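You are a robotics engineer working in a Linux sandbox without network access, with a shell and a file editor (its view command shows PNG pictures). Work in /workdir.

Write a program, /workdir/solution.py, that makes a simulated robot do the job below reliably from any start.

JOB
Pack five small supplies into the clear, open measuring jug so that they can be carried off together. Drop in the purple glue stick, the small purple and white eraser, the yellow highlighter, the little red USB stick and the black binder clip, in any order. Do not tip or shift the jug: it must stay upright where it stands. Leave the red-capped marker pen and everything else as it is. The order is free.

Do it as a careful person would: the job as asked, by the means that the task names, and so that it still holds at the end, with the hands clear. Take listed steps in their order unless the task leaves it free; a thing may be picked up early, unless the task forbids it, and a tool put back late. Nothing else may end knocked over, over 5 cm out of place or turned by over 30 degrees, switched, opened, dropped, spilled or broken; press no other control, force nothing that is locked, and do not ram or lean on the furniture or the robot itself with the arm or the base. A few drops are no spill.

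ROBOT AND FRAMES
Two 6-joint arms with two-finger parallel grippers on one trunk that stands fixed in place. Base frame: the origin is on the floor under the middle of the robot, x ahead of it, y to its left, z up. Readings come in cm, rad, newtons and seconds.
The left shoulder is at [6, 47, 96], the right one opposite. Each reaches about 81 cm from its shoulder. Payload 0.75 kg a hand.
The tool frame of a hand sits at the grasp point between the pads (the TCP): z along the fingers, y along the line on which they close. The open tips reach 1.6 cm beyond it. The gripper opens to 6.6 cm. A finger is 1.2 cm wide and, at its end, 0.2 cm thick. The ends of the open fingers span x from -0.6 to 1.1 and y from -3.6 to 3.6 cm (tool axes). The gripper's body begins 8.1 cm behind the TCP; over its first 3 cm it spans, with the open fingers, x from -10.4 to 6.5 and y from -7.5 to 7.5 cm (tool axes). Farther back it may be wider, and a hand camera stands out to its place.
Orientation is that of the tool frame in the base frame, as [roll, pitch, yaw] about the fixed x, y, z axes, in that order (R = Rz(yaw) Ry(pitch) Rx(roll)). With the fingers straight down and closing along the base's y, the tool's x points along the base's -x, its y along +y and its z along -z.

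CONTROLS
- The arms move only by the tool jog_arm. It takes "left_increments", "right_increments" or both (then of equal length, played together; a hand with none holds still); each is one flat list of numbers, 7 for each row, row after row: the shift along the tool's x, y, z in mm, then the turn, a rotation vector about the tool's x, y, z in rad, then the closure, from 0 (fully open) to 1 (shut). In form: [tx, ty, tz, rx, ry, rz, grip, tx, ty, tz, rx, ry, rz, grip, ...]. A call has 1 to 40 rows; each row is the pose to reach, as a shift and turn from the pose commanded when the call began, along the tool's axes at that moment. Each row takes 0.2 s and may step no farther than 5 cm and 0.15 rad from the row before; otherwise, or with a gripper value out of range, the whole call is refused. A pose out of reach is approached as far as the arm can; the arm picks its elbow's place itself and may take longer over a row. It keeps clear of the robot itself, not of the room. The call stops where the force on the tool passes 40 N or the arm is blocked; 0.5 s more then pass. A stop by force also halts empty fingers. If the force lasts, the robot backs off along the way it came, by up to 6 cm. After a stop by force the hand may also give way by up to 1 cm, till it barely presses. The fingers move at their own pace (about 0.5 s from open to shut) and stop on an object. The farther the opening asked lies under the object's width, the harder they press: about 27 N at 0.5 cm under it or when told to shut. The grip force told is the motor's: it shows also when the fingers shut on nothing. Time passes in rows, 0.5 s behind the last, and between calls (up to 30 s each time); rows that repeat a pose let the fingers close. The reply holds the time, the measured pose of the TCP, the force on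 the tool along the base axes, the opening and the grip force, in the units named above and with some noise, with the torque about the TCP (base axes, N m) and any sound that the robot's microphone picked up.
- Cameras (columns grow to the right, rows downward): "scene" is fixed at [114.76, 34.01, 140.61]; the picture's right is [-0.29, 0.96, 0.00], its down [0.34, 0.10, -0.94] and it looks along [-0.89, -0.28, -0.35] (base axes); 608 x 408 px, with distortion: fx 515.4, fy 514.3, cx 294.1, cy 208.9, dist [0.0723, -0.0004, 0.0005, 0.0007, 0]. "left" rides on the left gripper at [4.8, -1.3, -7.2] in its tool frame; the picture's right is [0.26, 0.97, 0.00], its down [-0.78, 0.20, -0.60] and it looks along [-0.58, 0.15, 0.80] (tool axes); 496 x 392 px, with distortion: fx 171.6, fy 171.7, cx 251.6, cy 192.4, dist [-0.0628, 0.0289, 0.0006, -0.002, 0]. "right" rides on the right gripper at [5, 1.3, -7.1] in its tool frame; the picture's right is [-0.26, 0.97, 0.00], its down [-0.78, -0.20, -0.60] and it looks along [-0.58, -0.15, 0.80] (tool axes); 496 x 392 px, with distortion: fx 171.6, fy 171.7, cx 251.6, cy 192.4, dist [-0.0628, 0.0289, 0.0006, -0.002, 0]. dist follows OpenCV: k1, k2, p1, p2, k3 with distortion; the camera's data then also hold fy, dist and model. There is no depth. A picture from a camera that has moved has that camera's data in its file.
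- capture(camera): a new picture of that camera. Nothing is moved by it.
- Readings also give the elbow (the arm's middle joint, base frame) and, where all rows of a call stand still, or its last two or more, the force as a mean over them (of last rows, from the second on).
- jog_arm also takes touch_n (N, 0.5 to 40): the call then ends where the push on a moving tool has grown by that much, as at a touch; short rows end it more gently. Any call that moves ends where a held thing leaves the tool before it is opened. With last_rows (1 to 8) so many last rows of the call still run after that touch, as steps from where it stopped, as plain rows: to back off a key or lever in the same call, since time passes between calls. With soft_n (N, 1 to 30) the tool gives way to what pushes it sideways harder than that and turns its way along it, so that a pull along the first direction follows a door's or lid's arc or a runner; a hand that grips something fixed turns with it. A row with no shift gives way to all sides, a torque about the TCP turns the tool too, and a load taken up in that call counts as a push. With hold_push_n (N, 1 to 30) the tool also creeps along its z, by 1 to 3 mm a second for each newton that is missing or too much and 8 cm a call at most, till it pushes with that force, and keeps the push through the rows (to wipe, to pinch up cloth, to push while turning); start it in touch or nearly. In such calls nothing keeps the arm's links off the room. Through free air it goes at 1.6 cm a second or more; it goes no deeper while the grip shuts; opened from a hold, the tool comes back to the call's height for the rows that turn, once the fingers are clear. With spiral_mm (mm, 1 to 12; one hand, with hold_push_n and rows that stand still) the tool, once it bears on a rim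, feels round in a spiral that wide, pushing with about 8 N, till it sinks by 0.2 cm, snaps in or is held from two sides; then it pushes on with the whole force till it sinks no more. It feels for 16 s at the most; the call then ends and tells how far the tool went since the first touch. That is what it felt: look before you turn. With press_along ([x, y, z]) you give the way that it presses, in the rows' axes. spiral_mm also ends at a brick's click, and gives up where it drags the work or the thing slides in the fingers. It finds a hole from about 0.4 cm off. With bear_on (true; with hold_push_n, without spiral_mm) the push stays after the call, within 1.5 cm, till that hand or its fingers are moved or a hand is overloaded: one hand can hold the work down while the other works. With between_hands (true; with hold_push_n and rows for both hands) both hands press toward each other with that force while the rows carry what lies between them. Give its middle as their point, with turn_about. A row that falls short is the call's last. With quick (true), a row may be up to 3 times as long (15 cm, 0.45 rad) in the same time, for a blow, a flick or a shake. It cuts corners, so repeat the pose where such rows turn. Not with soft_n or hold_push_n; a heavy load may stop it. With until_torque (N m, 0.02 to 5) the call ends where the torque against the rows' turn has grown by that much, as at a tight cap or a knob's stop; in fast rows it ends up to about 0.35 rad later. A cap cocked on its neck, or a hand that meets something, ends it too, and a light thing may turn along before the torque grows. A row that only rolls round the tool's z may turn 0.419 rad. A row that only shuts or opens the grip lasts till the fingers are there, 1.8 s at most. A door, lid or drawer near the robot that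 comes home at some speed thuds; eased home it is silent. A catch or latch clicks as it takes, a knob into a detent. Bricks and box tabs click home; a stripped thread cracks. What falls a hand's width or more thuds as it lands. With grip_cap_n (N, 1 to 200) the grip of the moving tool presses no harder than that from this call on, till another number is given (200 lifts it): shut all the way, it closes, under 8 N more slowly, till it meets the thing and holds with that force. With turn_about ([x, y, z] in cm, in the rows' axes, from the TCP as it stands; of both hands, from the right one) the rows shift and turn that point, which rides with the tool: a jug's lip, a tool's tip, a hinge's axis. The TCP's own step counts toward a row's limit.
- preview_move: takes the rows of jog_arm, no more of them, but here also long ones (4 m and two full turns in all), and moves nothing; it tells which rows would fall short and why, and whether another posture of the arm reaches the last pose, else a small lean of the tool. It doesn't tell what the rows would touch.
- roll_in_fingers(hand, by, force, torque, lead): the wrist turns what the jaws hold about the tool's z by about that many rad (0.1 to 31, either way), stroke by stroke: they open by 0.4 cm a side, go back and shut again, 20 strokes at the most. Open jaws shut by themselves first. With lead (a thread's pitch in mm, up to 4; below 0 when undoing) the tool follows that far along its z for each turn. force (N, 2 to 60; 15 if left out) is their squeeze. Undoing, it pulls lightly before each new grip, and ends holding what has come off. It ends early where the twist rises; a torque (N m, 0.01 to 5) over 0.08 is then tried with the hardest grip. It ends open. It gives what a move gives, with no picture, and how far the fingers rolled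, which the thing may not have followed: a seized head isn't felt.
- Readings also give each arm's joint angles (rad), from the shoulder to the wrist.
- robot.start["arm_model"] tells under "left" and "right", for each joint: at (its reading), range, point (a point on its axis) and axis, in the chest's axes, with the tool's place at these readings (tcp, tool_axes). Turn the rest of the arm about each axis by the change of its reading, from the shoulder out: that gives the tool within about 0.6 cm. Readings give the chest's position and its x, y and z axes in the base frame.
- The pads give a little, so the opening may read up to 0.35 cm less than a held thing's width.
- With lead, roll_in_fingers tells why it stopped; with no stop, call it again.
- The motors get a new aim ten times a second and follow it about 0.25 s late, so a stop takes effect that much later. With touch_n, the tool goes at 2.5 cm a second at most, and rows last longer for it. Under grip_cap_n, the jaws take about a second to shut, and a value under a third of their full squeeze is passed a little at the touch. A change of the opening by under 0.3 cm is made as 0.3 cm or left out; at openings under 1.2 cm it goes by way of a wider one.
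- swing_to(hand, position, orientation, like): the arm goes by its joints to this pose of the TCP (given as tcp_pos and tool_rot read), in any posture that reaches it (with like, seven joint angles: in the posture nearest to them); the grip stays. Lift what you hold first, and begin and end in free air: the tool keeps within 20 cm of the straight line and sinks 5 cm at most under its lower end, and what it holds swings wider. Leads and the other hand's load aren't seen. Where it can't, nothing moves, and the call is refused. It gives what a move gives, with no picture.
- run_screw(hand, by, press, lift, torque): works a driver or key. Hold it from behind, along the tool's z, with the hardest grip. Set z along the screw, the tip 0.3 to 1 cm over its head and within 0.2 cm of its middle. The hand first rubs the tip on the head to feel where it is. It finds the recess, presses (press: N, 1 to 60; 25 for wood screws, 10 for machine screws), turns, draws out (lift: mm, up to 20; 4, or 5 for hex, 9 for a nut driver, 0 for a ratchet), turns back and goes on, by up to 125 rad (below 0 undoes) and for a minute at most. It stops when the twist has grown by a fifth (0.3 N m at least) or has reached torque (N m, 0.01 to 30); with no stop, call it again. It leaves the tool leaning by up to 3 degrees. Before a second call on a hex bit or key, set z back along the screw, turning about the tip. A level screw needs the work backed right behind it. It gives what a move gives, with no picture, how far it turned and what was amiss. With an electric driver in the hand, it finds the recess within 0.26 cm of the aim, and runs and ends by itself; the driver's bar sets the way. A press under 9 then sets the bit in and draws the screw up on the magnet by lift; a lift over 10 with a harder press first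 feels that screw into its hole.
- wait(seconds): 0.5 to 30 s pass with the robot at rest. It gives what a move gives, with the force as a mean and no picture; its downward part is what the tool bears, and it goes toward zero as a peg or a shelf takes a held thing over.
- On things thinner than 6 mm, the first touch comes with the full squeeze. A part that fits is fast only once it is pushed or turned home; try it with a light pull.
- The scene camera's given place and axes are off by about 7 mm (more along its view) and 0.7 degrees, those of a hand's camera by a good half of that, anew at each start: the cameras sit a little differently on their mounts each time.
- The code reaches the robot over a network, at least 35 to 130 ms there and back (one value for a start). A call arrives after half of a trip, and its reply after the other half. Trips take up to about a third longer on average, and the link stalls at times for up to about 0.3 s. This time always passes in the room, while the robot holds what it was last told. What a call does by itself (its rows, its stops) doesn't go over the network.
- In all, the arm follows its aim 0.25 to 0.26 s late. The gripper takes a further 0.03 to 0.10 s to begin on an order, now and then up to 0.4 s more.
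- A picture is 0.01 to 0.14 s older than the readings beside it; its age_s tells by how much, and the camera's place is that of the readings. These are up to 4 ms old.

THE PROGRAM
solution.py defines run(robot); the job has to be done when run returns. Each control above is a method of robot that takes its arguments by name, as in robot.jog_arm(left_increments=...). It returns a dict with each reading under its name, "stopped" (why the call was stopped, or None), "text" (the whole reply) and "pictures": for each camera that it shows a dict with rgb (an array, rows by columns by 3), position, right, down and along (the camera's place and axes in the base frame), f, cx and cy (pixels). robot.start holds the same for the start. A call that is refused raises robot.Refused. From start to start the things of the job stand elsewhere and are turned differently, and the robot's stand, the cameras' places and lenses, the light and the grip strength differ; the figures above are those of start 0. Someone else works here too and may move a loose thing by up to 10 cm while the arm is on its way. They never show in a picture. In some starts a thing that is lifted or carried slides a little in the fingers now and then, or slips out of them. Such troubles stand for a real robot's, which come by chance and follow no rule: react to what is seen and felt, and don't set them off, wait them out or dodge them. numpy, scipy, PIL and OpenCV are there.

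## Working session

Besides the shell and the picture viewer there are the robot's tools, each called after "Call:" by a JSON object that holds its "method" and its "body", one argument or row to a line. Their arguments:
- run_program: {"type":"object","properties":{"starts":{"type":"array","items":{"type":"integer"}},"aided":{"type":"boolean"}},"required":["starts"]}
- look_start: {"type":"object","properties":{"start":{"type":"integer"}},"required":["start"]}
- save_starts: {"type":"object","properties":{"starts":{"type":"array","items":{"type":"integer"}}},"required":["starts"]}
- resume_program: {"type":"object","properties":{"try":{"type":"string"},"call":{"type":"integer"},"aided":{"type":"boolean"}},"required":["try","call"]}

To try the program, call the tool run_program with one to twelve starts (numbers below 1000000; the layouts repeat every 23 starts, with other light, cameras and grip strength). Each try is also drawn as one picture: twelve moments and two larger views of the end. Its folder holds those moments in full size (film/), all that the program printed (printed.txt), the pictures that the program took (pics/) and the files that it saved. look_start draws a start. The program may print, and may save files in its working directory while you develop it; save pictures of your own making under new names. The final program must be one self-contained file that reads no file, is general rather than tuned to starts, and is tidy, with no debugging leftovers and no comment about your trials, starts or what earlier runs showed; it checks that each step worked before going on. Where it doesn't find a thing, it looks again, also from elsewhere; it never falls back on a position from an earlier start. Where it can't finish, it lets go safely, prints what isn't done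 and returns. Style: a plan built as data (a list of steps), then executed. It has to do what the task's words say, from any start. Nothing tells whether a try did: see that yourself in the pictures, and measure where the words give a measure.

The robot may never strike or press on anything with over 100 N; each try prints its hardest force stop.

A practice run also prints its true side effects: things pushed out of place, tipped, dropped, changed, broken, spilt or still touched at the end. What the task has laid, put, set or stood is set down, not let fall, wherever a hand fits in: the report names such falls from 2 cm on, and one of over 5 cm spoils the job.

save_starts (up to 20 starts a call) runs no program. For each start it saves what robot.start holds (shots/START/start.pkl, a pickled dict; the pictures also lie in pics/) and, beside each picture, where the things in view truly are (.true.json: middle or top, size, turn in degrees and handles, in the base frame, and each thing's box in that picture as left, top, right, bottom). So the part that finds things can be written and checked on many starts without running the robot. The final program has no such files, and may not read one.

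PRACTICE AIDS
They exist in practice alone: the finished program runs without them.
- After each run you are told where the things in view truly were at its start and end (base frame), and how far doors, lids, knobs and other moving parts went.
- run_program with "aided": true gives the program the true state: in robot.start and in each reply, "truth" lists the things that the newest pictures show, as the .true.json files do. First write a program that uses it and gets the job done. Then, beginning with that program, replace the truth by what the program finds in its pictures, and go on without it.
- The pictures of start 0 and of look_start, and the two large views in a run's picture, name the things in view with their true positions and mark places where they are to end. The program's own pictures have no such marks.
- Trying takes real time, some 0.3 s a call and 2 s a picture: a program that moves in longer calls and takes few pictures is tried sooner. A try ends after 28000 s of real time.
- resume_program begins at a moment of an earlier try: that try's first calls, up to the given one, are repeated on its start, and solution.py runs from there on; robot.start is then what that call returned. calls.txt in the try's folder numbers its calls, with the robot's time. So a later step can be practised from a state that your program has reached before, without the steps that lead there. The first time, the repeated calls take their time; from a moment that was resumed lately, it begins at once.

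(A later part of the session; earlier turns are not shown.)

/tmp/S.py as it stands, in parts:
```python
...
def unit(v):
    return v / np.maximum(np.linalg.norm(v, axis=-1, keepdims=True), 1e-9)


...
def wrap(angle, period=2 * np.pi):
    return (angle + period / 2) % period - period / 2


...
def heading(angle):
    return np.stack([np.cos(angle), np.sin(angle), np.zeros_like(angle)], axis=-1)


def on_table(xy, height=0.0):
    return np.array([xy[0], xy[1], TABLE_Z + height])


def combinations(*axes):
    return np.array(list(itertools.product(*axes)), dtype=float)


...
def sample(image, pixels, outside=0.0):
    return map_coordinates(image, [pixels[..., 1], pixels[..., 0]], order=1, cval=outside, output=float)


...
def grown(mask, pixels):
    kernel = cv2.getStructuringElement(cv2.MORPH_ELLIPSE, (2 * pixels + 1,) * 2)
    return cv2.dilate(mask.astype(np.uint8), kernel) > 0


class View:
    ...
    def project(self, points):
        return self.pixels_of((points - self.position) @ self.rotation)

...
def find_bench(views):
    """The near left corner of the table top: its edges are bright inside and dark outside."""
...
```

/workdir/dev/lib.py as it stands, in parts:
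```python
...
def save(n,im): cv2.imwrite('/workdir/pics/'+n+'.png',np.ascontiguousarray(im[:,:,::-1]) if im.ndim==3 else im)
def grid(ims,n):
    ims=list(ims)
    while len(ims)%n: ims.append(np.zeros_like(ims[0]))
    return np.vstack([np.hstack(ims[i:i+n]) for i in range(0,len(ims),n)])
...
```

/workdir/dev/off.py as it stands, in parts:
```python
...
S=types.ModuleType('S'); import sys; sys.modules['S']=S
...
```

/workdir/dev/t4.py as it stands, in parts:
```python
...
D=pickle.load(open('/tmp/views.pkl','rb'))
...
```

```bash
cd /workdir; cat dev/src/b_see.py; cat dev/off.py dev/lib.py dev/t4.py dev/base.py; cat solution.py
```

```text
# ---------------------------------------------------------------- finding the bench

def find_bench(views):
    """The near left corner of the table top: its edges are bright inside and dark outside."""
    corner = []
    for axis, inward, low, high in ((0, 1, 15.0, 45.0), (1, -1, 35.0, 85.0)):
        places, weights = [], []
        for view in views:
            ends = view.on_level(view.straight_edges())
            run, middle = np.abs(ends[:, 1] - ends[:, 0]), ends.mean(axis=1)
            step = inward * np.eye(3)[axis]
            inside, outside = ([sample(view.grey, view.project(middle + side * depth * step), np.nan)
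                                for depth in (1, 3, 6)] for side in (1, -1))
            distance = np.linalg.norm(middle - view.position, axis=1)
            keep = ((run[:, axis] < 0.06 * run[:, 1 - axis]) & (middle[:, axis] > low) & (middle[:, axis] < high)
                    & (np.min(inside, axis=0) > 1.1 * np.max(outside, axis=0)) & (distance < 65))
            if corner:
                keep &= np.abs(ends[..., 0].min(axis=1) - corner[0] - 9) < 13
            places.extend(middle[keep, axis])
            weights.extend((run[:, 1 - axis] / distance ** 2)[keep])
        if not places:
            return None
        places, weights = np.array(places), np.array(weights)
        agree = np.abs(places - places[:, None]) < 1.0
        corner.append(np.average(places, weights=weights * agree[(agree @ weights).argmax()]))
    return np.array(corner)


# ---------------------------------------------------------------- finding the small things

# One way in which a thing can rest. Length, width and height are those of its coloured part;
# the fingers close across the width, and the plain tail goes on from one end of the length.
Form = namedtuple("Form", "name colour shape length width height tail")
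FORMS = [
    Form("glue stick", "purple", "upright", 2.4, 2.4, 3.6, 6.1),
    Form("glue stick", "purple", "round", 3.6, 2.4, 2.4, 6.1),
    Form("eraser", "purple", "block", 3.8, 2.2, 1.2, 2.3),
    Form("eraser", "purple", "block", 3.8, 1.2, 2.2, 2.3),
    Form("highlighter", "yellow", "round", 11.2, 1.6, 1.6, 0.9),
    Form("USB stick", "red", "round", 4.4, 1.9, 0.9, 1.4),
    Form("marker pen", "red", "round", 4.5, 1.8, 1.8, 8.9),
    Form("binder clip", "black", "round", 2.0, 3.2, 1.7, 3.3),
    Form("binder clip", "black", "block", 1.6, 1.5, 3.2, 3.5),
]
# A thing on the table: the place of its coloured part, and the direction of its tail.
Thing = namedtuple("Thing", "form xy yaw")
Sighting = namedtuple("Sighting", "thing view patch misfit doubt tail_lead")
COLOUR_LIMITS = {"purple": 0.14, "yellow": 0.14, "red": 0.25, "black": 0.42}
COMPASS = heading(np.linspace(0, 2 * np.pi, 24, endpoint=False))[:, :2]


def colour_level(form):
    return form.height / 2 + (form.tail if form.shape == "upright" else 0.0)


def from_thing(thing, points):
    return on_table(thing.xy) + points @ turn(thing.yaw * UP).T


def coloured_part(form):
    """Points that span the coloured part, in the thing's own axes."""
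    if form.shape == "block":
        points = combinations((-1, 1), (-1, 1), (-1, 1))
    else:
        points = np.array([[end, a, b] for end in (-1, 1) for a, b in COMPASS[::2]])
        points = np.roll(points, 2 if form.shape == "upright" else int(form.width > form.length), axis=1)
    return points * [form.length / 2, form.width / 2, form.height / 2] + colour_level(form) * UP


def whole_box(form):
    """Two opposite corners of the whole thing, in its own axes."""
    low = np.array([-form.length / 2, -form.width / 2, 0.0])
    high = np.array([form.length / 2, form.width / 2, form.height])
    high[2 if form.shape == "upright" else 0] += form.tail
    return low, high


def colour_strength(view, colour, bench):
    """How strongly each pixel has the colour, with the table top taken as white."""
    rgb = cv2.GaussianBlur(view.rgb.astype(np.float32), (0, 0), 0.8)
    if colour == "black":
        value = rgb.max(axis=2) + 4
        size = int(9 * view.focal[0] / max(view.position[2] - TABLE_Z, 8)) | 1
        return (1 - value / cv2.morphologyEx(value, cv2.MORPH_CLOSE, np.ones((size, size)))) * view.free
    table = on_table(bench) + combinations(np.arange(1, 26), np.arange(-110, 0, 2), [0])
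    pixels = view.project(table[view.sees(table)]).astype(int)
    white = np.median(rgb[pixels[:, 1], pixels[:, 0]] if len(pixels) > 10 else rgb[view.free > 0], axis=0) + 1
    red, green, blue = np.moveaxis(rgb / white, -1, 0)
    excess = {"red": red - np.maximum(green, blue) - np.abs(green - blue),
              "yellow": np.minimum(red, green) - blue,
              "purple": np.minimum(2 * (red - green), blue - green)}[colour]
    return excess / (np.max([red, green, blue], axis=0) + 0.12) * view.free


def patches(view, strength, colour):
    """The rim pixels of each patch of the colour."""
    limit = COLOUR_LIMITS[colour]
    grain = max(1, round(0.15 * view.focal[0] / max(view.position[2] - TABLE_Z, 8)))
    mask = strength > limit
    if colour == "black":
        mask = grown(~grown(~mask, grain), grain)
    count, labels, stats, _ = cv2.connectedComponentsWithStats(
        grown(mask, 2 * grain if colour == "yellow" else 0).astype(np.uint8))
    for label in range(1, count):
        patch = (labels == label) & mask if stats[label, cv2.CC_STAT_AREA] >= 20 else None
        if patch is not None and patch.sum() >= 20:
            patch &= strength > 0.5 * np.percentile(strength[patch], 80)
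            yield cv2.convexHull(cv2.findNonZero(patch.astype(np.uint8)))[:, 0].astype(float)


def fit_form(view, rim, form, guess=None):
    """Lay the form's outline onto a patch. Returns the thing, the misfit and the share that is hidden."""
    spans = rim @ COMPASS.T
    seen = spans.max(axis=0) + 0.3
    at_border = sample(grown(view.free == 0, 2).astype(np.uint8), rim, 1.0) > 0.5
    hidden = at_border[spans.argmax(axis=0)]
    flat = view.on_level(rim, colour_level(form))
    if guess is None:
        middle, (a, b), angle = cv2.minAreaRect(flat[:, :2].astype(np.float32))
        guess = Thing(form, middle, np.radians(angle + 90 * ((b > a) == (form.length > form.width))))
    start, points = np.array([*guess.xy, guess.yaw]), coloured_part(form)
    ball = view.project(flat.mean(axis=0) + 0.5 * np.eye(3)) - view.project(flat.mean(axis=0) - 0.5 * np.eye(3))
    scale = np.linalg.norm(ball @ COMPASS.T, axis=0)

    def misses(place):
        miss = (view.project(from_thing(Thing(form, place[:2], place[2]), points)) @ COMPASS.T).max(axis=0) - seen
        return np.append(np.where(hidden, np.minimum(miss, 0), miss) / scale, 0.1 * (place - start))

    best = least_squares(misses, start, method="lm", max_nfev=60)
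    misfit = np.sqrt(np.sum(best.fun[:-3] ** 2) / max(np.sum(~hidden), 1))
    return Thing(form, best.x[:2], best.x[2]), misfit, hidden.mean()


def relief(view, thing, near, far):
    """How much the strip from near to far along a thing's axis stands out from the table beside it."""
    across = np.linspace(-1, 1, 21) * (min(thing.form.width, thing.form.length) / 2 + 0.9)
    points = from_thing(thing, combinations(np.linspace(near, far, 7), across, [thing.form.height / 2]))
    whole = view.sees(points).reshape(7, -1).all(axis=1)
    if whole.sum() < 3:
        return np.nan
    profile = np.median(np.log(sample(view.grey, view.project(points)).reshape(7, -1)[whole] + 8), axis=0)
    return np.ptp(profile - np.linspace(profile[0], profile[-1], len(profile)))


from lib import *
import glob,types,time
S=types.ModuleType('S'); import sys; sys.modules['S']=S
src=''.join(open(f).read() for f in sorted(glob.glob('/workdir/dev/src/*.py'))); open('/tmp/S.py','w').write(src)
exec(compile(src,'/tmp/S.py','exec'),S.__dict__)
def load(i,h,use=(0,1,2,3,4)):
    V,T,St=views(i,h); a=S.Arm(types.SimpleNamespace(start=St),h); sn=[]
    for p,s in V: a.reading=s; sn.append(a.snapshot(p))
    a.calibrate([sn[k] for k in use]); o1=a.offsets.copy()
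    for k in range(len(sn)):
        if k not in use: a.note_edges(*sn[k])
    a.fit_offsets([a.offsets])
    return a,[a.place_camera(*s[:3]) for s in sn],T,sn,o1,St
if __name__=='__main__':
    mounts=pickle.load(open('mounts.pkl','rb')); rots=pickle.load(open('rots.pkl','rb')); D={}
    for i in range(12):
        for h in('left','right'):
            t=time.time(); a,V,T,sn,o1,St=load(i,h)
            e=[np.degrees(Rot.from_matrix(a.misreading(s[1],s[2],7)).as_rotvec()-r['w']) for s,r in zip(sn,rots[i,h])]
            print(i,h,a.mount[0]-mounts[i,h][0]-[.25,0,0],np.degrees(a.offsets),'d %.2f'%np.degrees(abs(a.offsets-o1).max()),np.median(np.abs(e),0),'%.1f'%(time.time()-t))
            for v,s in zip(V,sn): v.tool=s[1:3]; v.sk=a.skeleton(*s[1:3]); v.off=a.offsets; v.sh=a.shoulder
            D[i,h]=V
        Lg=pickle.load(open(f'/workdir/runs/003_start{i}/log.pkl','rb'))
        D[i,'scene']=[S.scene_view(Lg[-1]['pictures']['scene'])]; D[i,'T']=T
    pickle.dump(D,open('/tmp/views.pkl','wb'))
import json,pickle,numpy as np,cv2
from scipy.spatial.transform import Rotation as Rot
from scipy.optimize import least_squares
np.set_printoptions(precision=2,suppress=True,linewidth=200)
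def camR(p): return np.array([p['right'],p['down'],p['along']]).T
def proj(p,P,R=None,C=None):
    R=camR(p) if R is None else R; C=np.array(p['position']) if C is None else C
    q=(np.atleast_2d(P)-C)@R
    x=q[:,0]/q[:,2]; y=q[:,1]/q[:,2]; k1,k2,p1,p2,k3=p['dist']; r2=x*x+y*y
    g=1+k1*r2+k2*r2*r2+k3*r2**3
    return np.c_[p['f']*(x*g+2*p1*x*y+p2*(r2+2*x*x))+p['cx'],p['fy']*(y*g+p1*(r2+2*y*y)+2*p2*x*y)+p['cy']]
def corners(t):
    s=np.array(t['size'])/2; c=np.array([[a,b,d] for a in(-1,1) for b in(-1,1) for d in(-1,1)])*s
    return Rot.from_euler('z',t['yaw'],degrees=True).apply(c)+t['centre']
def toolpose(s,h): return np.array(s[h+'_tcp_pos']),Rot.from_euler('xyz',s[h+'_tool_rot']).as_matrix()
def ortho(p,R=None,C=None,z=85,xr=(20,90),yr=(-60,55),s=8):
    X,Y=np.meshgrid(np.arange(xr[0],xr[1],1/s),np.arange(yr[0],yr[1],1/s),indexing='ij')
    P=np.c_[X.ravel(),Y.ravel(),np.full(X.size,z)]
    R=camR(p) if R is None else R; C=np.array(p['position']) if C is None else C
    u=proj(p,P,R,C); u[((P-C)@R)[:,2]<1]=-9
    u=np.clip(u,-9,9999).astype('f4').reshape(X.shape+(2,))
    return cv2.remap(p['rgb'],u[...,0],u[...,1],cv2.INTER_LINEAR)
def rays(p,uv):
    K=np.array([[p['f'],0,p['cx']],[0,p['fy'],p['cy']],[0,0,1]])
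    n=cv2.undistortPointsIter(np.array(uv,float).reshape(-1,1,2),K,np.array(p['dist'],float),None,None,(3,30,1e-6)).reshape(-1,2)
    return np.c_[n,np.ones(len(n))]
def fk(m,q,chest=(0,0,96.),frames=False):
    R=np.eye(3); t=np.zeros(3); F=[]
    for a,pt,ax,qq in zip(m['at'],m['point'],m['axis'],q):
        ax=np.array(ax); n=np.linalg.norm(ax)
        if n==0: continue
        F.append((R@pt+t+chest,R@ax/n))
        D=Rot.from_rotvec(ax/n*(qq-a)).as_matrix(); pt=np.array(pt)
        t=R@(pt-D@pt)+t; R=R@D
    o=(R@m['tcp']+t+chest, R@np.array(m['tool_axes']).T)
    return o+(F,) if frames else o
def save(n,im): cv2.imwrite('/workdir/pics/'+n+'.png',np.ascontiguousarray(im[:,:,::-1]) if im.ndim==3 else im)
def grid(ims,n):
    ims=list(ims)
    while len(ims)%n: ims.append(np.zeros_like(ims[0]))
    return np.vstack([np.hstack(ims[i:i+n]) for i in range(0,len(ims),n)])
def views(i,h,run='003'):
    Lg=pickle.load(open(f'/workdir/runs/{run}_start{i}/log.pkl','rb'))
    V=[(Lg[0]['pictures'][h],Lg[0])]+[(o['pictures'][h],o['prev']) for o in Lg[1:] if h in o['pictures']]
    T={}
    for o in Lg:
        for t in o['truth']: T.setdefault(t['name'],t)
    return V,T,Lg[0]
from off import *
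D=pickle.load(open('/tmp/views.pkl','rb'))
TF={'glue stick':(0,0,0),'eraser':(2,-1.0,0),'highlighter':(4,.4,180),'usb stick':(5,-.65,0),'marker pen':(6,4.4,180),'binder clip':(7,-1.65,90)}
def true_thing(t):
    k,o,dy=TF[t['name']]; a=np.radians(t['yaw']+(90 if dy==90 else 0))
    return S.Thing(S.FORMS[k],np.array(t['centre'][:2])+o*np.array([np.cos(a),np.sin(a)]),np.radians(t['yaw']+dy))
if __name__=='__main__':
  rec=[]
  for i in range(12):
    T=D[i,'T']; b=S.find_bench(D[i,'left'][:4]+D[i,'right'][:4]); print(i,b-T['marker pen']['centre'][:2])
    TT=[true_thing(T[n]) for n in TF]
    for h in('left','right'):
      for vi,v in enumerate(D[i,h][:13]):
        for c in S.COLOUR_LIMITS:
            st=S.colour_strength(v,c,b); Pt=list(S.patches(v,st,c))
            for t in TT:
                if t.form.colour!=c: continue
                pts=S.from_thing(t,S.coloured_part(t.form)); d=np.linalg.norm(pts.mean(0)-v.position)
                if not v.sees(pts).all() or d>50: continue
                u=v.project(pts).mean(0); near=[r for r in Pt if np.linalg.norm(v.on_level(r,S.colour_level(t.form)).mean(0)[:2]-t.xy)<2.5+t.form.length/4]
                if not near: print('miss',i,h,vi,t.form.name,round(d)); continue
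                r=max(near,key=lambda r:cv2.contourArea(r.astype('f4')))
                th,mf,hid=S.fit_form(v,r,t.form)
                th=th._replace(yaw=t.yaw+S.wrap(th.yaw-t.yaw,np.pi)); f=t.form; L=f.length/2
                oth=[S.fit_form(v,r,g)[1] for g in S.FORMS if g.colour==c]
                rec.append(dict(i=i,h=h,vi=vi,n=f.name,d=d,e=th.xy-t.xy,ea=S.turn(-t.yaw*S.UP)[:2,:2]@(th.xy-t.xy),dy=th.yaw-t.yaw,mf=mf,hid=hid,oth=oth,p=S.on_table(t.xy,S.colour_level(f)),
                   rel=[S.relief(v,th,s*(L+.3*f.tail),s*(L+.85*f.tail)) for s in(1,-1)]+[S.relief(v,th,s*(L+3),s*(L+5.5)) for s in(1,-1)]))
  pickle.dump(rec,open('/tmp/rec.pkl','wb'))
  for n in set(r['n'] for r in rec):
    R=[r for r in rec if r['n']==n and r['hid']==0]; g=lambda k:np.array([r[k] for r in R])
    print(n,len(R),'bias',np.median(g('ea'),0),'err',np.percentile(np.linalg.norm(g('e'),axis=1),[50,90,100]),'yaw',np.percentile(np.degrees(abs(g('dy'))),[50,90,100]),'mf',np.percentile(g('mf'),[50,90,100]))
    print('   other',*np.percentile(g('oth'),[10,50],axis=0),' relief',*np.nanpercentile(g('rel'),[5,50,95],axis=0).T)
import numpy as np, pickle
from scipy.spatial.transform import Rotation as Rot
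np.set_printoptions(precision=2,suppress=True,linewidth=200)
SH={'left':np.array([6,47,96.]),'right':np.array([6,-47,96.])}
DOWN=np.diag([-1.,1,-1])
def ori(yaw,tilt=0,az=0):
    return Rot.from_rotvec(np.radians(tilt)*np.array([np.sin(np.radians(az)),-np.cos(np.radians(az)),0])).as_matrix()@Rot.from_euler('z',yaw,degrees=True).as_matrix()@DOWN
class B:
    def __init__(s,robot):
        s.r=robot; s.s=robot.start; s.g={'left':0,'right':0}; s.log=[robot.start]
    def pose(s,h): return np.array(s.s[h+'_tcp_pos']),Rot.from_euler('xyz',s.s[h+'_tool_rot']).as_matrix()
    def move(s,h,p=None,R=None,g=None,step=3.,hold=0,**kw):
        P,Q=s.pose(h)
        p=P if p is None else np.array(p,float); R=Q if R is None else R
        if g is not None: s.g[h]=g
        d=Q.T@(p-P)*10; w=Rot.from_matrix(Q.T@R).as_rotvec()
        n=int(min(38,max(1,np.ceil(np.linalg.norm(d)/10/step),np.ceil(np.linalg.norm(w)/0.12))))
        rows=[]
        for k in list(range(1,n+1))+[n]*hold: rows+=list(d*k/n)+list(w*k/n)+[s.g[h]]
        s.s=s.r.jog_arm(**{h+'_increments':[float(x) for x in rows]},**kw)
        P,Q=s.pose(h)
        print('%.1f'%s.s['time_s'],h,'to',p,'err',P-p,'rot',np.degrees(Rot.from_matrix(Q@R.T).as_rotvec()),'F',s.s[h+'_ft_force'],'w',s.s[h+'_grip_width'],s.s[h+'_gripper_force'],s.s['stopped'],list(s.s.get('pictures',{})))
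        return s.s
    def cap(s,c):
        o=s.r.capture(camera=c); o=dict(o); o['prev']={k:v for k,v in s.s.items() if k!='pictures'}; s.log.append(o); return o
    def save(s): pickle.dump(s.log,open('log.pkl','wb'))
import numpy as np, pickle
from scipy.spatial.transform import Rotation as Rot
np.set_printoptions(precision=2,suppress=True,linewidth=200)
SH={'left':np.array([6,47,96.]),'right':np.array([6,-47,96.])}
DOWN=np.diag([-1.,1,-1])
def ori(yaw,tilt=0,az=0):
    return Rot.from_rotvec(np.radians(tilt)*np.array([np.sin(np.radians(az)),-np.cos(np.radians(az)),0])).as_matrix()@Rot.from_euler('z',yaw,degrees=True).as_matrix()@DOWN
class B:
    def __init__(s,robot):
        s.r=robot; s.s=robot.start; s.g={'left':0,'right':0}; s.log=[robot.start]
    def pose(s,h): return np.array(s.s[h+'_tcp_pos']),Rot.from_euler('xyz',s.s[h+'_tool_rot']).as_matrix()
    def move(s,h,p=None,R=None,g=None,step=3.,hold=0,**kw):
        P,Q=s.pose(h)
        p=P if p is None else np.array(p,float); R=Q if R is None else R
        if g is not None: s.g[h]=g
        d=Q.T@(p-P)*10; w=Rot.from_matrix(Q.T@R).as_rotvec()
        n=int(min(38,max(1,np.ceil(np.linalg.norm(d)/10/step),np.ceil(np.linalg.norm(w)/0.12))))
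        rows=[]
        for k in list(range(1,n+1))+[n]*hold: rows+=list(d*k/n)+list(w*k/n)+[s.g[h]]
        s.s=s.r.jog_arm(**{h+'_increments':[float(x) for x in rows]},**kw)
        P,Q=s.pose(h)
        print('%.1f'%s.s['time_s'],h,'to',p,'err',P-p,'F',s.s[h+'_ft_force'],'w',s.s[h+'_grip_width'],s.s[h+'_gripper_force'],[l for l in s.s['text'].split('\n') if not l.startswith(('left','right','time','chest'))])
        return s.s
    def cap(s,c):
        o=s.r.capture(camera=c); o=dict(o); o['prev']={k:v for k,v in s.s.items() if k!='pictures'}; s.log.append(o); return o
    def save(s): pickle.dump(s.log,open('log.pkl','wb'))
def run(robot):
    b=B(robot); h='right'
    T={t['name']:t for t in robot.start['truth']}; J=T['measuring jug']
    a=np.radians(J['yaw']); jug=np.array(J['centre'][:2])-1.4*np.array([np.cos(a),np.sin(a)])
    d=jug-SH[h][:2]; az=np.degrees(np.arctan2(d[1],d[0])); u=d/np.linalg.norm(d)
    for n in ['usb stick','binder clip']:
        t=T[n]; c=np.array(t['centre'][:2]); yaw=t['yaw']
        if n=='binder clip': yaw+=90; c-=1.7*np.array([np.cos(np.radians(yaw)),np.sin(np.radians(yaw))])
        yaw=(yaw+60)%180-60
        b.move(h,(*c,104),ori(yaw),g=0.2); b.move(h,(*c,91),ori(yaw)); b.cap(h); b.move(h,(*c,89),ori(yaw)); b.cap(h)
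        if n=='usb stick':
            for k in range(12): b.move(h,b.pose(h)[0]-[0,0,.3])
            for k in range(5): b.move(h,b.pose(h)[0]+[0,0,.3])
        else:
            b.move(h,(*c,85.3),step=.25,touch_n=4)
            b.move(h,b.pose(h)[0]+[0,0,.3])
        b.move(h,g=1); b.cap(h)
        b.move(h,(*c,92)); b.cap(h); b.move(h,(*c,106))
        b.move(h,(*jug,104),ori(az,25,az)); b.move(h,(*jug,104),ori(az,25,az)); b.cap(h)
        b.move(h,(*jug,98),ori(az,25,az)); b.cap('scene')
        b.move(h,g=0.35,hold=2); b.cap(h)
        b.move(h,(*jug,106)); b.move(h,(*(jug-8*u),108),ori(az,15,az)); b.cap(h)
    b.cap('scene')
    b.save()
```

View /workdir/start0/pics/000_scene.png

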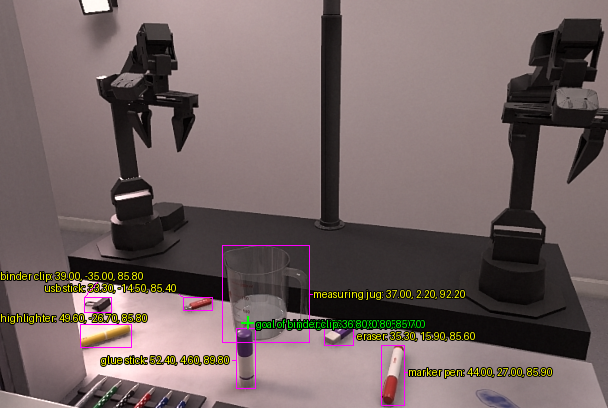

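View /workdir/runs/004_start0/film.png

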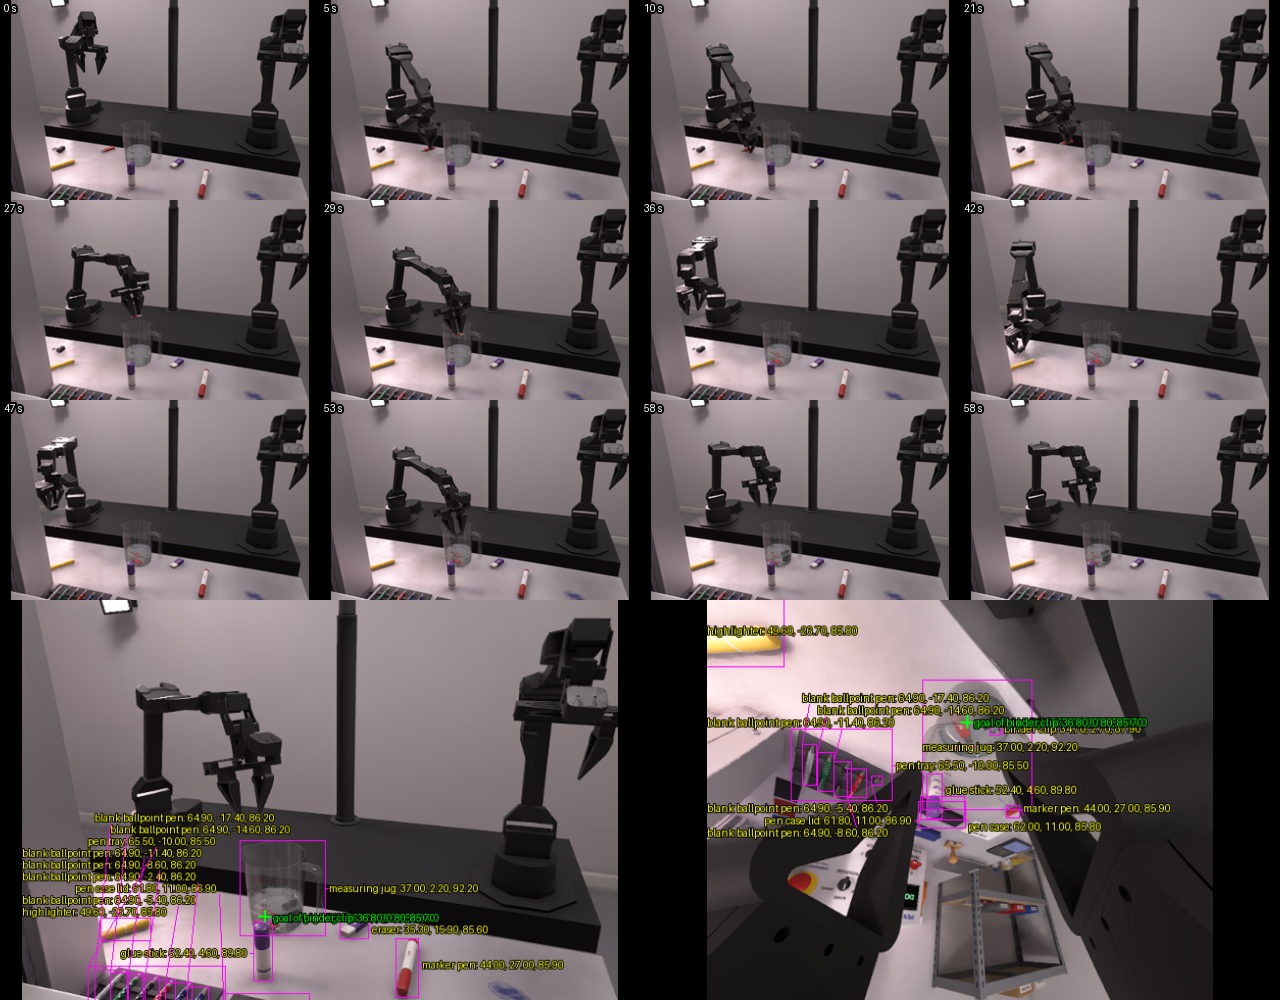

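```bash
cd /workdir/dev; cat t5.py t6.py; ls /tmp/views.pkl ../pics; cat ../runs/004_start0/printed.txt | tail -30
```

```text
from t4 import *
rec=pickle.load(open('/tmp/rec.pkl','rb')); ims=[]
for i in range(12): print(S.find_bench(D[i,'left'][:4]+D[i,'right'][:4])-D[i,'T']['marker pen']['centre'][:2],end='')
for n in['eraser','USB stick','binder clip','glue stick']:
    R=sorted([r for r in rec if r['n']==n and r['hid']==0 and r['d']<42],key=lambda r:r['mf'])
    for r in [R[int(q*(len(R)-1))] for q in(.3,.5,.6,.7,.8,.9,.95,.98,1)]:
        v=D[r['i'],r['h']][r['vi']]; t=true_thing(D[r['i'],'T'][n.lower()]); b=np.array(D[r['i'],'T']['marker pen']['centre'][:2])+[-14,31]
        st=S.colour_strength(v,t.form.colour,b); u=v.project(r['p'])
        rim=min(S.patches(v,st,t.form.colour),key=lambda q:np.linalg.norm(q.mean(0)-u)); th=S.fit_form(v,rim,t.form)[0]
        im=cv2.resize(cv2.getRectSubPix(v.rgb,(66,66),tuple(map(float,u))),None,fx=3,fy=3,interpolation=cv2.INTER_CUBIC)
        for q,c in((rim,(0,255,0)),(v.project(S.from_thing(th,S.coloured_part(t.form))),(0,200,255))):
            cv2.polylines(im,[cv2.convexHull(((q-u)*3+98.5).round().astype('i4'))],True,c)
        cv2.putText(im,'%d %s%d %.2f d%d'%(r['i'],r['h'][0],r['vi'],r['mf'],r['d']),(2,12),0,.45,(255,255,0)); ims.append(im)
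save('z',grid(ims,9))
from t4 import *
rec=[r for r in pickle.load(open('/tmp/rec.pkl','rb')) if r['hid']==0 and r['d']<42 and r['mf']<.3 and r['n']!='binder clip']
A=[];y=[];G=[];B=[]
for r in rec:
    v=D[r['i'],r['h']][r['vi']]; P=v.tool[0]; el,wr,ax=v.sk; o=v.off
    ray=r['p']-v.position; J=np.c_[-np.eye(2),ray[:2]/ray[2]]
    rad=S.unit((P-v.sh)*[1,1,0])
    f=[np.cross(ax[0],P-v.sh)*o[0],np.cross(ax[2],P-wr)*o[2],np.cross(ax[0],P-v.sh)*o[2],np.cross(ax[3],P-wr)*o[3],np.cross(ax[1],P-v.sh)*o[3],np.cross(ax[1],P-el)*o[3],S.UP,rad,v.tool[1][:,0]]
    A.append(J@np.array(f).T); y.append(r['e']); G+=[(r['i'],r['h'])]*2; B.append(J)
A=np.vstack(A); y=np.concatenate(y); B=np.vstack(B)
for cols in([6,7,8],[0,1,6,7,8],[1,2,3,4,5,6,7,8],range(9)):
    x=np.linalg.lstsq(A[:,cols],y,rcond=None)[0]; print(list(cols),x,y.std(),(y-A[:,cols]@x).std())
res=[]
for g in sorted(set(G)):
    m=np.array([k==g for k in G]); x=np.linalg.lstsq(B[m],y[m],rcond=None)[0]; res+=list(y[m]-B[m]@x)
    for v in D[g]: v.position=v.position+x
print(np.std(res))
# jug contours
Z=np.arange(-1,16,.1); Rr=np.arange(3,7.5,.05); acc=np.zeros((3,len(Z),len(Rr))); n=0; hacc=0;hn=0
an=np.linspace(0,2*np.pi,36,endpoint=False); hd=S.heading(an)
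for i in range(12):
    J=D[i,'T']['measuring jug']; a=np.radians(J['yaw']); c=S.on_table(J['centre'][:2])-1.4*S.heading(a)
    for v in D[i,'left'][:12]+D[i,'right'][:12]:
        if not v.sees((c+3*S.UP)[None])[0] or np.linalg.norm(c-v.position)>45: continue
        I=np.log(cv2.GaussianBlur(v.rgb[...,0].astype('f4'),(0,0),1)+8); I[S.grown(v.free==0,2)]=np.nan
        def sc(c):
            p=c[...,None,:]+3.0*S.UP
            return np.nansum(np.tanh(20*(S.sample(I,v.project(p+5.0*hd),np.nan)-S.sample(I,v.project(p+4.5*hd),np.nan))),-1)
        cs=c+S.combinations(np.arange(-1.5,1.6,.1),np.arange(-1.5,1.6,.1),[0]); c2=c
        res.append((S.turn(-a*S.UP)@(c2-c))[:2]); n+=1
        L=S.sample(I,v.project(c2+Z[:,None,None,None]*S.UP+Rr[None,:,None,None]*hd),np.nan)
        g=np.nan_to_num(np.tanh(20*(np.roll(L,-3,1)-np.roll(L,3,1)))); tow=hd@S.unit((v.position-c)*[1,1,0])
        for k,m in enumerate((tow>.9,abs(tow)<=.1,tow<-.9)): acc[k]+=g[...,m].mean(-1)
        if abs(S.unit(v.position-c)@S.heading(a+np.pi/2))>.35:
            L=S.sample(I,v.project(c2+Z[:,None,None]*S.UP+np.arange(-8,12,.1)[None,:,None]*S.heading(a)),np.nan)
            L0=np.where(np.isnan(L),np.nanmean(L),L); hacc=hacc+np.nan_to_num(np.tanh(15*(L-cv2.GaussianBlur(L0,(0,0),8)))); hn+=1
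e=np.array(res[-n:]); print(n,np.median(e,0),e.std(0))
im=np.hstack([(128+a/n*200) for a in acc]+[128+hacc/hn*250]).clip(0,255).astype('u1')[::-1]
top=cv2.cvtColor(cv2.resize(im,(1410,510)),cv2.COLOR_GRAY2RGB); ims=[]
pickle.dump(D,open('/tmp/views_c.pkl','wb'))
for i,h,k in[(9,'left',9),(7,'right',4),(4,'right',8)]:
    v=D[i,h][k]; J=D[i,'T']['measuring jug']; a=np.radians(J['yaw']); c=S.on_table(J['centre'][:2])-1.4*S.heading(a); u=v.project(c+7*S.UP)
    im=cv2.resize(cv2.getRectSubPix(v.rgb,(188,188),tuple(map(float,u))),(470,470),interpolation=cv2.INTER_CUBIC); im=((im-np.median(im))*2+150).clip(0,255).astype('u1')
    for z,r in((0,4.5),(3.2,4.7),(14.5,5.9)):
        for q in (v.project(c+z*S.UP+r*hd)-u)*2.5+234.5: cv2.circle(im,tuple(q.round().astype(int)),1,(255,0,0),-1)
    ims.append(im)
save('z',np.vstack([top,np.hstack(ims)]))
/tmp/views.pkl

../pics:
m_left0.png
m_left1.png
m_right0.png
m_right1.png
m_scene0.png
m_scene1.png
z.png
13.9 right to [ 33.36 -14.33  86.48] err [0.   0.   0.29] F [2.0, 1.2, 25.4] w 5.13 0.0 []
14.8 right to [ 33.36 -14.33  86.47] err [0.09 0.13 0.3 ] F [3.6, 3.4, 30.0] w 5.43 3.1 []
15.6 right to [ 33.45 -14.2   87.07] err [ 0.   -0.01 -0.29] F [-0.9, -1.6, 23.6] w 5.42 3.0 []
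16.4 right to [ 33.45 -14.21  87.08] err [-0.02 -0.02 -0.3 ] F [-0.1, 0.0, 16.9] w 5.36 1.1 []
17.3 right to [ 33.43 -14.23  87.08] err [-0.04 -0.05 -0.3 ] F [-0.4, 0.2, 11.8] w 5.29 0.1 []
18.1 right to [ 33.39 -14.28  87.08] err [-0.03 -0.03 -0.3 ] F [-3.5, -2.7, 5.1] w 5.23 0.0 []
18.9 right to [ 33.36 -14.31  87.08] err [-0.08 -0.07 -0.3 ] F [-3.5, -6.1, 1.6] w 5.37 2.0 []
20.0 right to [ 33.28 -14.38  86.78] err [-0.02 -0.03  0.  ] F [-1.6, -2.1, 3.5] w 1.69 27.1 []
21.1 right to [ 33.3 -14.5  92. ] err [-0.39 -0.45 -2.1 ] F [-0.6, 0.6, -9.2] w 1.69 27.5 []
23.1 right to [ 33.3 -14.5 106. ] err [0.14 0.04 0.47] F [-0.9, -2.3, -7.1] w 1.69 27.3 []
26.7 right to [ 36.81   0.81 104.  ] err [-0.45 -0.38  1.57] F [-11.3, -16.4, -6.1] w 1.69 27.2 []
27.6 right to [ 36.81   0.81 104.  ] err [-0.01  0.04  0.14] F [-11.3, -16.1, -6.0] w 1.69 26.8 []
28.9 right to [36.81  0.81 98.  ] err [0.17 0.36 0.5 ] F [0.9, 1.7, 6.2] w 1.69 26.6 []
30.9 right to [36.98  1.17 98.5 ] err [ 0.03  0.   -0.08] F [2.7, 5.0, 2.7] w 4.29 0.0 []
32.3 right to [ 36.81   0.81 106.  ] err [ 0.04 -0.   -1.82] F [-6.6, -8.3, -7.4] w 4.29 0.1 []
33.5 right to [ 32.47  -5.91 108.  ] err [ 0.41  0.57 -0.17] F [11.8, 18.1, 7.3] w 4.29 0.0 []
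36.3 right to [ 39.09 -33.3  104.  ] err [-0.12 -0.26  0.03] F [14.8, 6.1, 2.8] w 5.29 0.0 []
37.9 right to [ 39.09 -33.3   91.  ] err [ 0.04 -0.3   1.36] F [1.6, -0.9, 6.5] w 5.29 0.1 []
39.1 right to [ 39.09 -33.3   89.  ] err [ 0.04 -0.02 -0.03] F [2.5, -0.3, 6.3] w 5.29 0.0 []
42.2 right to [ 39.09 -33.3   85.3 ] err [-0.09 -0.02  1.37] F [-4.0, -3.3, -2.1] w 5.29 0.1 ["stopped in row 11 (right hand): the force on the tool changed by as much as was asked; the commanded pose now lies on the row's line, as far along as the tool got"]
43.0 right to [ 39.   -33.32  86.97] err [-0.18 -0.09 -0.25] F [-8.4, -4.9, -3.2] w 5.29 0.0 []
44.5 right to [ 38.82 -33.41  86.72] err [ 0.01 -0.02  0.02] F [-0.1, -1.6, -0.5] w 3.09 27.2 []
45.7 right to [ 39.09 -33.3   92.  ] err [-0.22 -0.09 -0.82] F [0.4, -0.1, -8.9] w 3.09 26.9 []
47.5 right to [ 39.09 -33.3  106.  ] err [ 0.02 -0.02 -0.06] F [2.1, 0.9, -8.3] w 3.09 27.3 []
50.7 right to [ 36.81   0.81 104.  ] err [-0.37 -0.09  1.35] F [-9.6, -17.1, -6.7] w 3.09 26.4 []
51.5 right to [ 36.81   0.81 104.  ] err [-0.09  0.15  0.28] F [-5.0, -7.8, 0.0] w 3.09 26.4 []
52.9 right to [36.81  0.81 98.  ] err [0.13 0.17 0.29] F [0.3, 3.2, 4.3] w 3.09 27.5 []
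54.7 right to [36.94  0.98 98.29] err [ 0.03 -0.04 -0.18] F [-4.5, -6.7, 1.3] w 4.29 0.0 []
56.0 right to [ 36.81   0.81 106.  ] err [ 0.04 -0.13 -1.1 ] F [-7.3, -12.6, -7.7] w 4.29 0.0 []
57.3 right to [ 32.47  -5.91 108.  ] err [ 0.37  0.52 -0.73] F [11.9, 18.1, 5.9] w 4.29 0.0 []
```

```bash
cd /workdir/dev; cat > t7.py <<'E'
from t4 import *
ims=[]
for i in range(12):
  for h,k in(('left',8),('right',9)):
    v=D[i,h][k]; J=D[i,'T']['measuring jug']; a=np.radians(J['yaw']); c=S.on_table(J['centre'][:2])-1.4*S.heading(a); u=v.project(c+7*S.UP)
    im=cv2.resize(cv2.getRectSubPix(v.rgb,(200,200),tuple(map(float,u))),(260,260),interpolation=cv2.INTER_CUBIC); ims.append(im)
save('z',grid(ims,6))
E
python t7.py
```

```text
(no output)
```

View /workdir/pics/z.png

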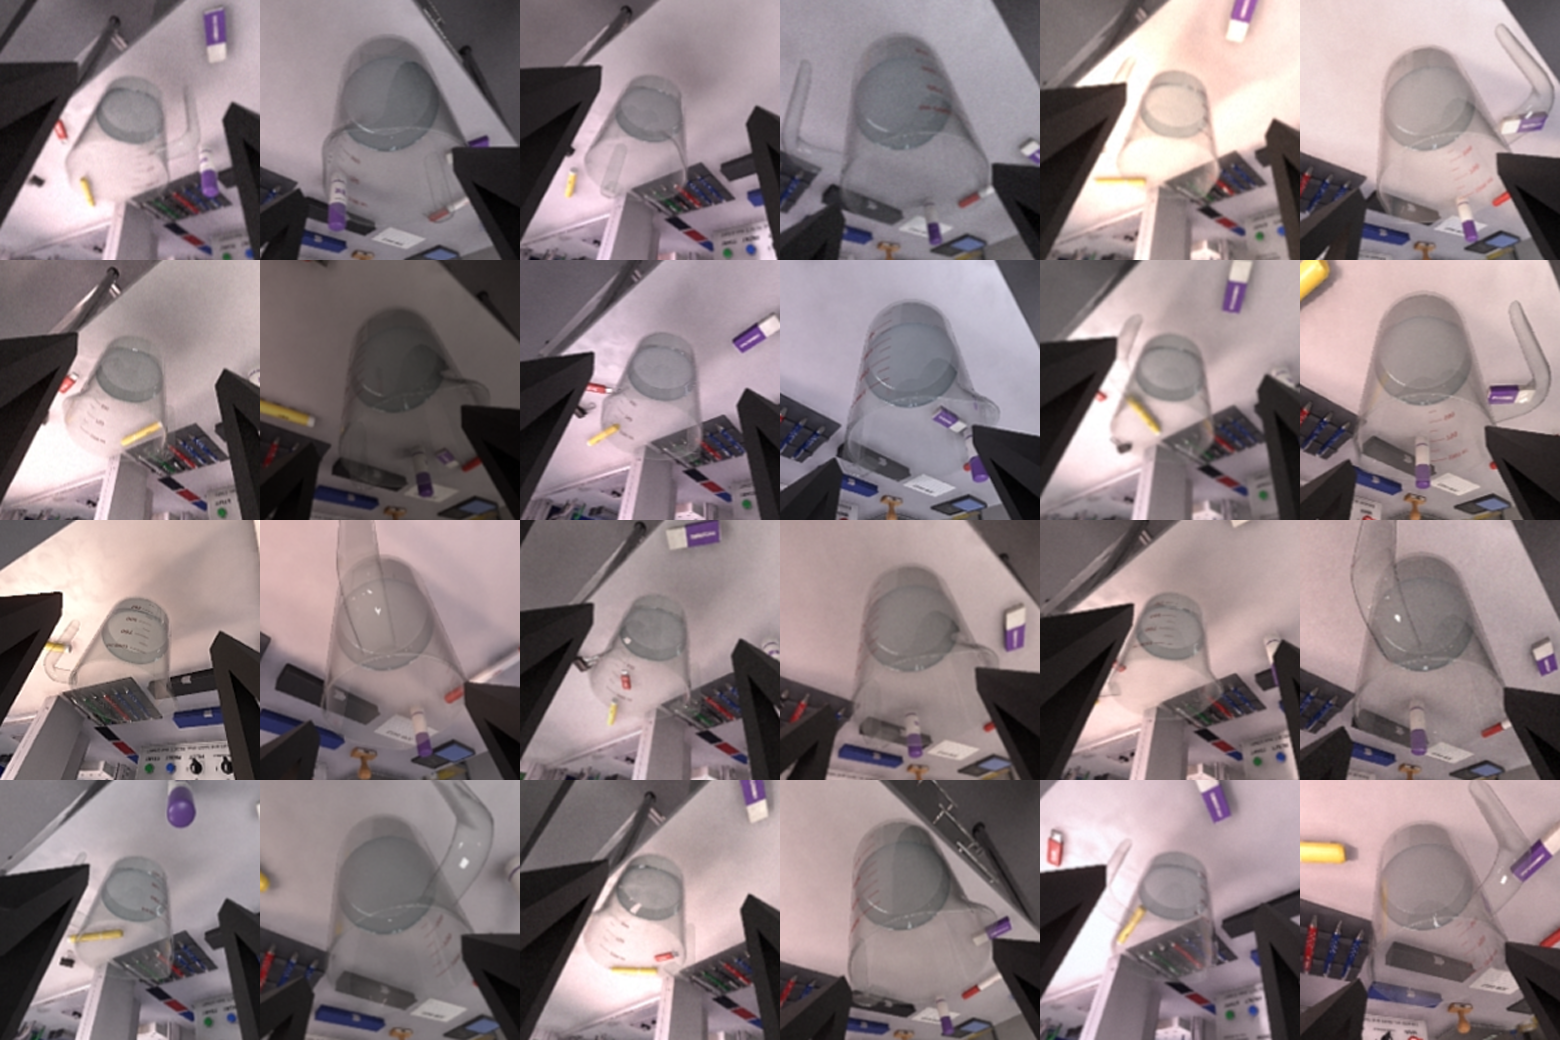

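```bash
cd /workdir/dev; cat > src/c_jug.py <<'E'
# ---------------------------------------------------------------- finding the jug

JUG_HEIGHT = 14.5
JUG_FILL = 3.3
HANDLE_RADIUS = 9.35


def jug_radius(height):
    return 4.6 + 0.088 * height


def shading(view):
    """The log of the red light, which the jug dims most; nan where the gripper hides it."""
    image = np.log(cv2.GaussianBlur(view.rgb[..., 0].astype(np.float32), (0, 0), 1.0) + 8)
    return np.where(grown(view.free == 0, 2), np.nan, image)


def brightening(view, image, points, outward):
    """From -1 to 1, how clearly the picture gets brighter outward at each point."""
    pixels = view.project(points)
    step = 1.5 * unit(view.project(points + 0.2 * outward) - pixels)
    return np.nan_to_num(np.tanh(20 * (sample(image, pixels + step, np.nan) - sample(image, pixels - step, np.nan))))


def jug_evidence(view, places):
    """For each place, how well the foot, the fill line and the flanks of a jug there show."""
    feet = np.column_stack([places, np.full(len(places), TABLE_Z)])
    x, y, z = (view.position - feet).T
    flank = np.arccos(np.minimum(jug_radius(z) / np.maximum(np.hypot(x, y), 0.1), 1))[:, None]
    ring = np.linspace(-np.pi, np.pi, 24, endpoint=False)
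    foot, rise = ring[np.abs(ring) < 1.4], np.linspace(0.7, 10, 9)
    angles = np.hstack([np.tile(np.append(foot, ring), (len(places), 1)), flank * np.repeat([-1, 1], len(rise))])
    heights = np.concatenate([np.zeros(len(foot)), np.full(len(ring), JUG_FILL), rise, rise])[:, None]
    outward = heading(np.arctan2(y, x)[:, None] + angles)
    points = feet[:, None] + heights * UP + jug_radius(heights) * outward
    return brightening(view, shading(view), points, outward).mean(axis=1)


def find_jug(views, middle, spread):
    """The place of the jug's axis within spread of the middle, and the evidence of each view for it."""
    for span, step in ((spread, 0.5), ((0.6, 0.6), 0.1)):
        places = middle + combinations(*(np.arange(-half, half + 0.01, step) for half in span))
        evidence = np.array([jug_evidence(view, places) for view in views])
        best = np.sum(np.maximum(evidence, 0) ** 2, axis=0).argmax()
        middle = places[best]
    return middle, evidence[:, best]


def handle_evidence(views, jug, angles):
    total = np.zeros(len(angles))
    for view in views:
        bar = on_table(jug) + HANDLE_RADIUS * heading(angles)[:, None] + np.linspace(3, 10, 15)[:, None] * UP
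        across, image = unit(np.cross(bar - view.position, UP)), shading(view)
        shifts = np.linspace(-0.5, 0.5, 7)[:, None, None, None]
        sides = [np.max([brightening(view, image, bar + (shifts + side * half) * across, side * across).mean(axis=-1)
                         for half in (0.6, 0.8, 1.0)], axis=0) for side in (-1, 1)]
        total += np.maximum(np.min(sides, axis=0).max(axis=0), 0) ** 2
    return total


E
cat > t8.py <<'E'
from t4 import *
an=np.radians(np.arange(0,360,4.))
for i in range(12):
    J=D[i,'T']['measuring jug']; a=np.radians(J['yaw']); c=(S.on_table(J['centre'][:2])-1.4*S.heading(a))[:2]
    b=S.find_bench(D[i,'left'][:4]+D[i,'right'][:4]); H=0
    for h in('left','right'):
        V=D[i,h]; t=time.time(); p,e=S.find_jug(V[:5],np.array([b[0]+16,0]),(14,25))
        print(i,h[0],p-c,e,'%.1f'%(time.time()-t),end=' | ')
        for k in(8,9,10,11):
            q,e=S.find_jug([V[k]],c,(12,12)); print(q-c,e,end=' ')
        H=H+S.handle_evidence(V[:5]+V[8:10],p,an)
        print()
    d=np.abs(S.wrap(an-a)); print('    handle err %.0f best %.2f other %.2f'%(np.degrees(S.wrap(an[H.argmax()]-a)),H.max(),H[d>.5].max()))
E
python t8.py
```

```text
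0 l [ 0.07 -0.11] [0.09 0.09 0.62 0.62 0.71] 0.3 | [ 0.1 -0.8] [0.72] [-0.5 -0.6] [0.63] [ 0.5 -1.6] [0.17] [ 0.2 -0.9] [0.8] 
0 r [ 23.47 -18.01] [0.68 0.   0.58 0.23 0.59] 0.3 | [-0.2  0.4] [0.73] [-0.5 -0.2] [0.68] [1.1 0.6] [0.15] [-0.1  0.4] [0.68] 
    handle err -2 best 3.74 other 1.82
1 l [-0.01 -0.13] [0.09 0.13 0.51 0.72 0.65] 0.3 | [ 0.  -0.9] [0.8] [-0.7 -0.5] [0.61] [11.  -4.7] [0.22] [ 0.1 -0.9] [0.84] 
1 r [ 19.59 -18.53] [0.74 0.   0.57 0.43 0.63] 0.3 | [ 0.1 -0.5] [0.69] [-0.1 -0.6] [0.65] [12.6 11.6] [0.25] [ 0.5 -0.1] [0.79] 
    handle err 0 best 3.03 other 2.07
2 l [0.08 0.5 ] [0.11 0.2  0.63 0.63 0.66] 0.3 | [-0.1  0.9] [0.65] [-0.1  1.1] [0.67] [12.4 -1.7] [0.27] [0.  0.7] [0.78] 
2 r [ 19.78 -14.9 ] [0.72 0.01 0.61 0.38 0.54] 0.3 | [-0.1  0.4] [0.66] [0.1 0.4] [0.62] [6.6 0.5] [0.17] [0.  0.4] [0.71] 
    handle err 168 best 1.15 other 1.15
3 l [-0.11 -0.83] [0.09 0.03 0.35 0.77 0.32] 0.3 | [ 0.  -0.9] [0.68] [-0.6 -0.6] [0.59] [ 8.2 -0.7] [0.29] [-0.1 -0.9] [0.79] 
3 r [-0.31  0.37] [0.44 0.37 0.64 0.64 0.6 ] 0.3 | [-0.7  1.2] [0.69] [-0.3  1.1] [0.65] [9.2 9.6] [0.22] [-0.5  0.5] [0.72] 
    handle err 1 best 2.54 other 1.18
4 l [0.57 1.4 ] [0.21 0.25 0.65 0.59 0.66] 0.3 | [0.5 1. ] [0.68] [0.4 0.7] [0.65] [11.1 -1.9] [0.21] [0.8 0.9] [0.83] 
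4 r [-0.53 -0.3 ] [0.53 0.16 0.59 0.67 0.65] 0.3 | [-0.5 -0.1] [0.7] [-0.5 -0.3] [0.72] [ 0. 11.] [0.18] [-0.3  0.2] [0.74] 
    handle err 0 best 3.58 other 0.95
5 l [ 0.05 -0.11] [0.   0.29 0.65 0.65 0.69] 0.3 | [-0.3 -0.2] [0.68] [-0.2  0.1] [0.68] [11.9 -1.5] [0.26] [-0.1 -0.3] [0.78] 
5 r [ 17.05 -13.51] [0.52 0.06 0.69 0.48 0.57] 0.3 | [-0.1 -1.1] [0.53] [-0.2 -1.2] [0.67] [ 6.6 12. ] [0.22] [-0.4 -0.7] [0.62] 
    handle err 4 best 2.46 other 1.90
6 l [0.36 0.37] [0.22 0.58 0.69 0.67 0.36] 0.3 | [0.3 0.3] [0.72] [-0.1 -0.2] [0.73] [ 12.4 -12.2] [0.46] [ 0.2 -0.1] [0.77] 
6 r [ 14.46 -24.93] [0.56 0.   0.73 0.31 0.62] 0.3 | [ 0.2 -0.3] [0.61] [ 0.1 -0.4] [0.61] [11.9  1.9] [0.36] [ 0.1 -0.7] [0.65] 
    handle err 2 best 2.01 other 1.82
7 l [0.29 0.55] [0.   0.   0.58 0.6  0.44] 0.3 | [0.2 0.3] [0.71] [-0.4  0. ] [0.59] [ 7.8 -0.9] [0.25] [ 0.  -0.2] [0.8] 
7 r [-0.01 -0.05] [0.41 0.44 0.68 0.59 0.54] 0.3 | [-0.3  0.3] [0.67] [0.  0.5] [0.65] [0.6 1.6] [0.16] [-0.2  0.5] [0.75] 
    handle err -2 best 3.38 other 1.08
8 l [0.13 0.06] [0.24 0.22 0.76 0.49 0.71] 0.3 | [-0.2  0.3] [0.55] [-0.5  0.1] [0.71] [ 1.2 -0.6] [0.17] [-0.1 -0.4] [0.73] 
8 r [ 19.33 -13.94] [0.55 0.04 0.67 0.47 0.56] 0.3 | [ 0.1 -0.4] [0.67] [-0.2 -0.9] [0.61] [7.6 9.3] [0.16] [ 0.4 -0.2] [0.73] 
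    handle err 90 best 2.06 other 2.06
9 l [-0.04  0.69] [0.19 0.29 0.67 0.67 0.55] 0.3 | [0.2 0.5] [0.7] [-0.3  0.3] [0.66] [12.1 -2.3] [0.38] [ 0.3 -0.1] [0.77] 
9 r [ 17.46 -16.01] [0.77 0.   0.67 0.18 0.53] 0.3 | [0.2 0.3] [0.68] [-0.4 -0.2] [0.63] [10.9  6. ] [0.24] [0.3 0.4] [0.77] 
    handle err 7 best 2.04 other 1.99
10 l [25.7   4.63] [0.   0.12 0.23 0.68 0.59] 0.3 | [-0.1 -0.5] [0.68] [-0.2 -0.7] [0.69] [ 9.3 -2.2] [0.29] [-0.4 -0.5] [0.86] 
10 r [ 0.6  -0.37] [0.64 0.32 0.55 0.41 0.6 ] 0.3 | [0.4 0. ] [0.71] [-0.1 -0.5] [0.64] [-3.9 11.3] [0.16] [0.6 0.1] [0.76] 
    handle err 3 best 4.70 other 1.74
11 l [-0.3   0.65] [0.06 0.25 0.27 0.59 0.61] 0.3 | [0.  0.6] [0.7] [-0.1  0.6] [0.66] [ 12.5 -10.4] [0.54] [0.2 0.5] [0.74] 
11 r [-0.2  -0.75] [0.24 0.35 0.52 0.63 0.6 ] 0.3 | [0.4 0.1] [0.64] [-0.1 -0.5] [0.65] [11.4  5.1] [0.41] [-0.1 -0.1] [0.67] 
    handle err -6 best 3.47 other 1.93
```

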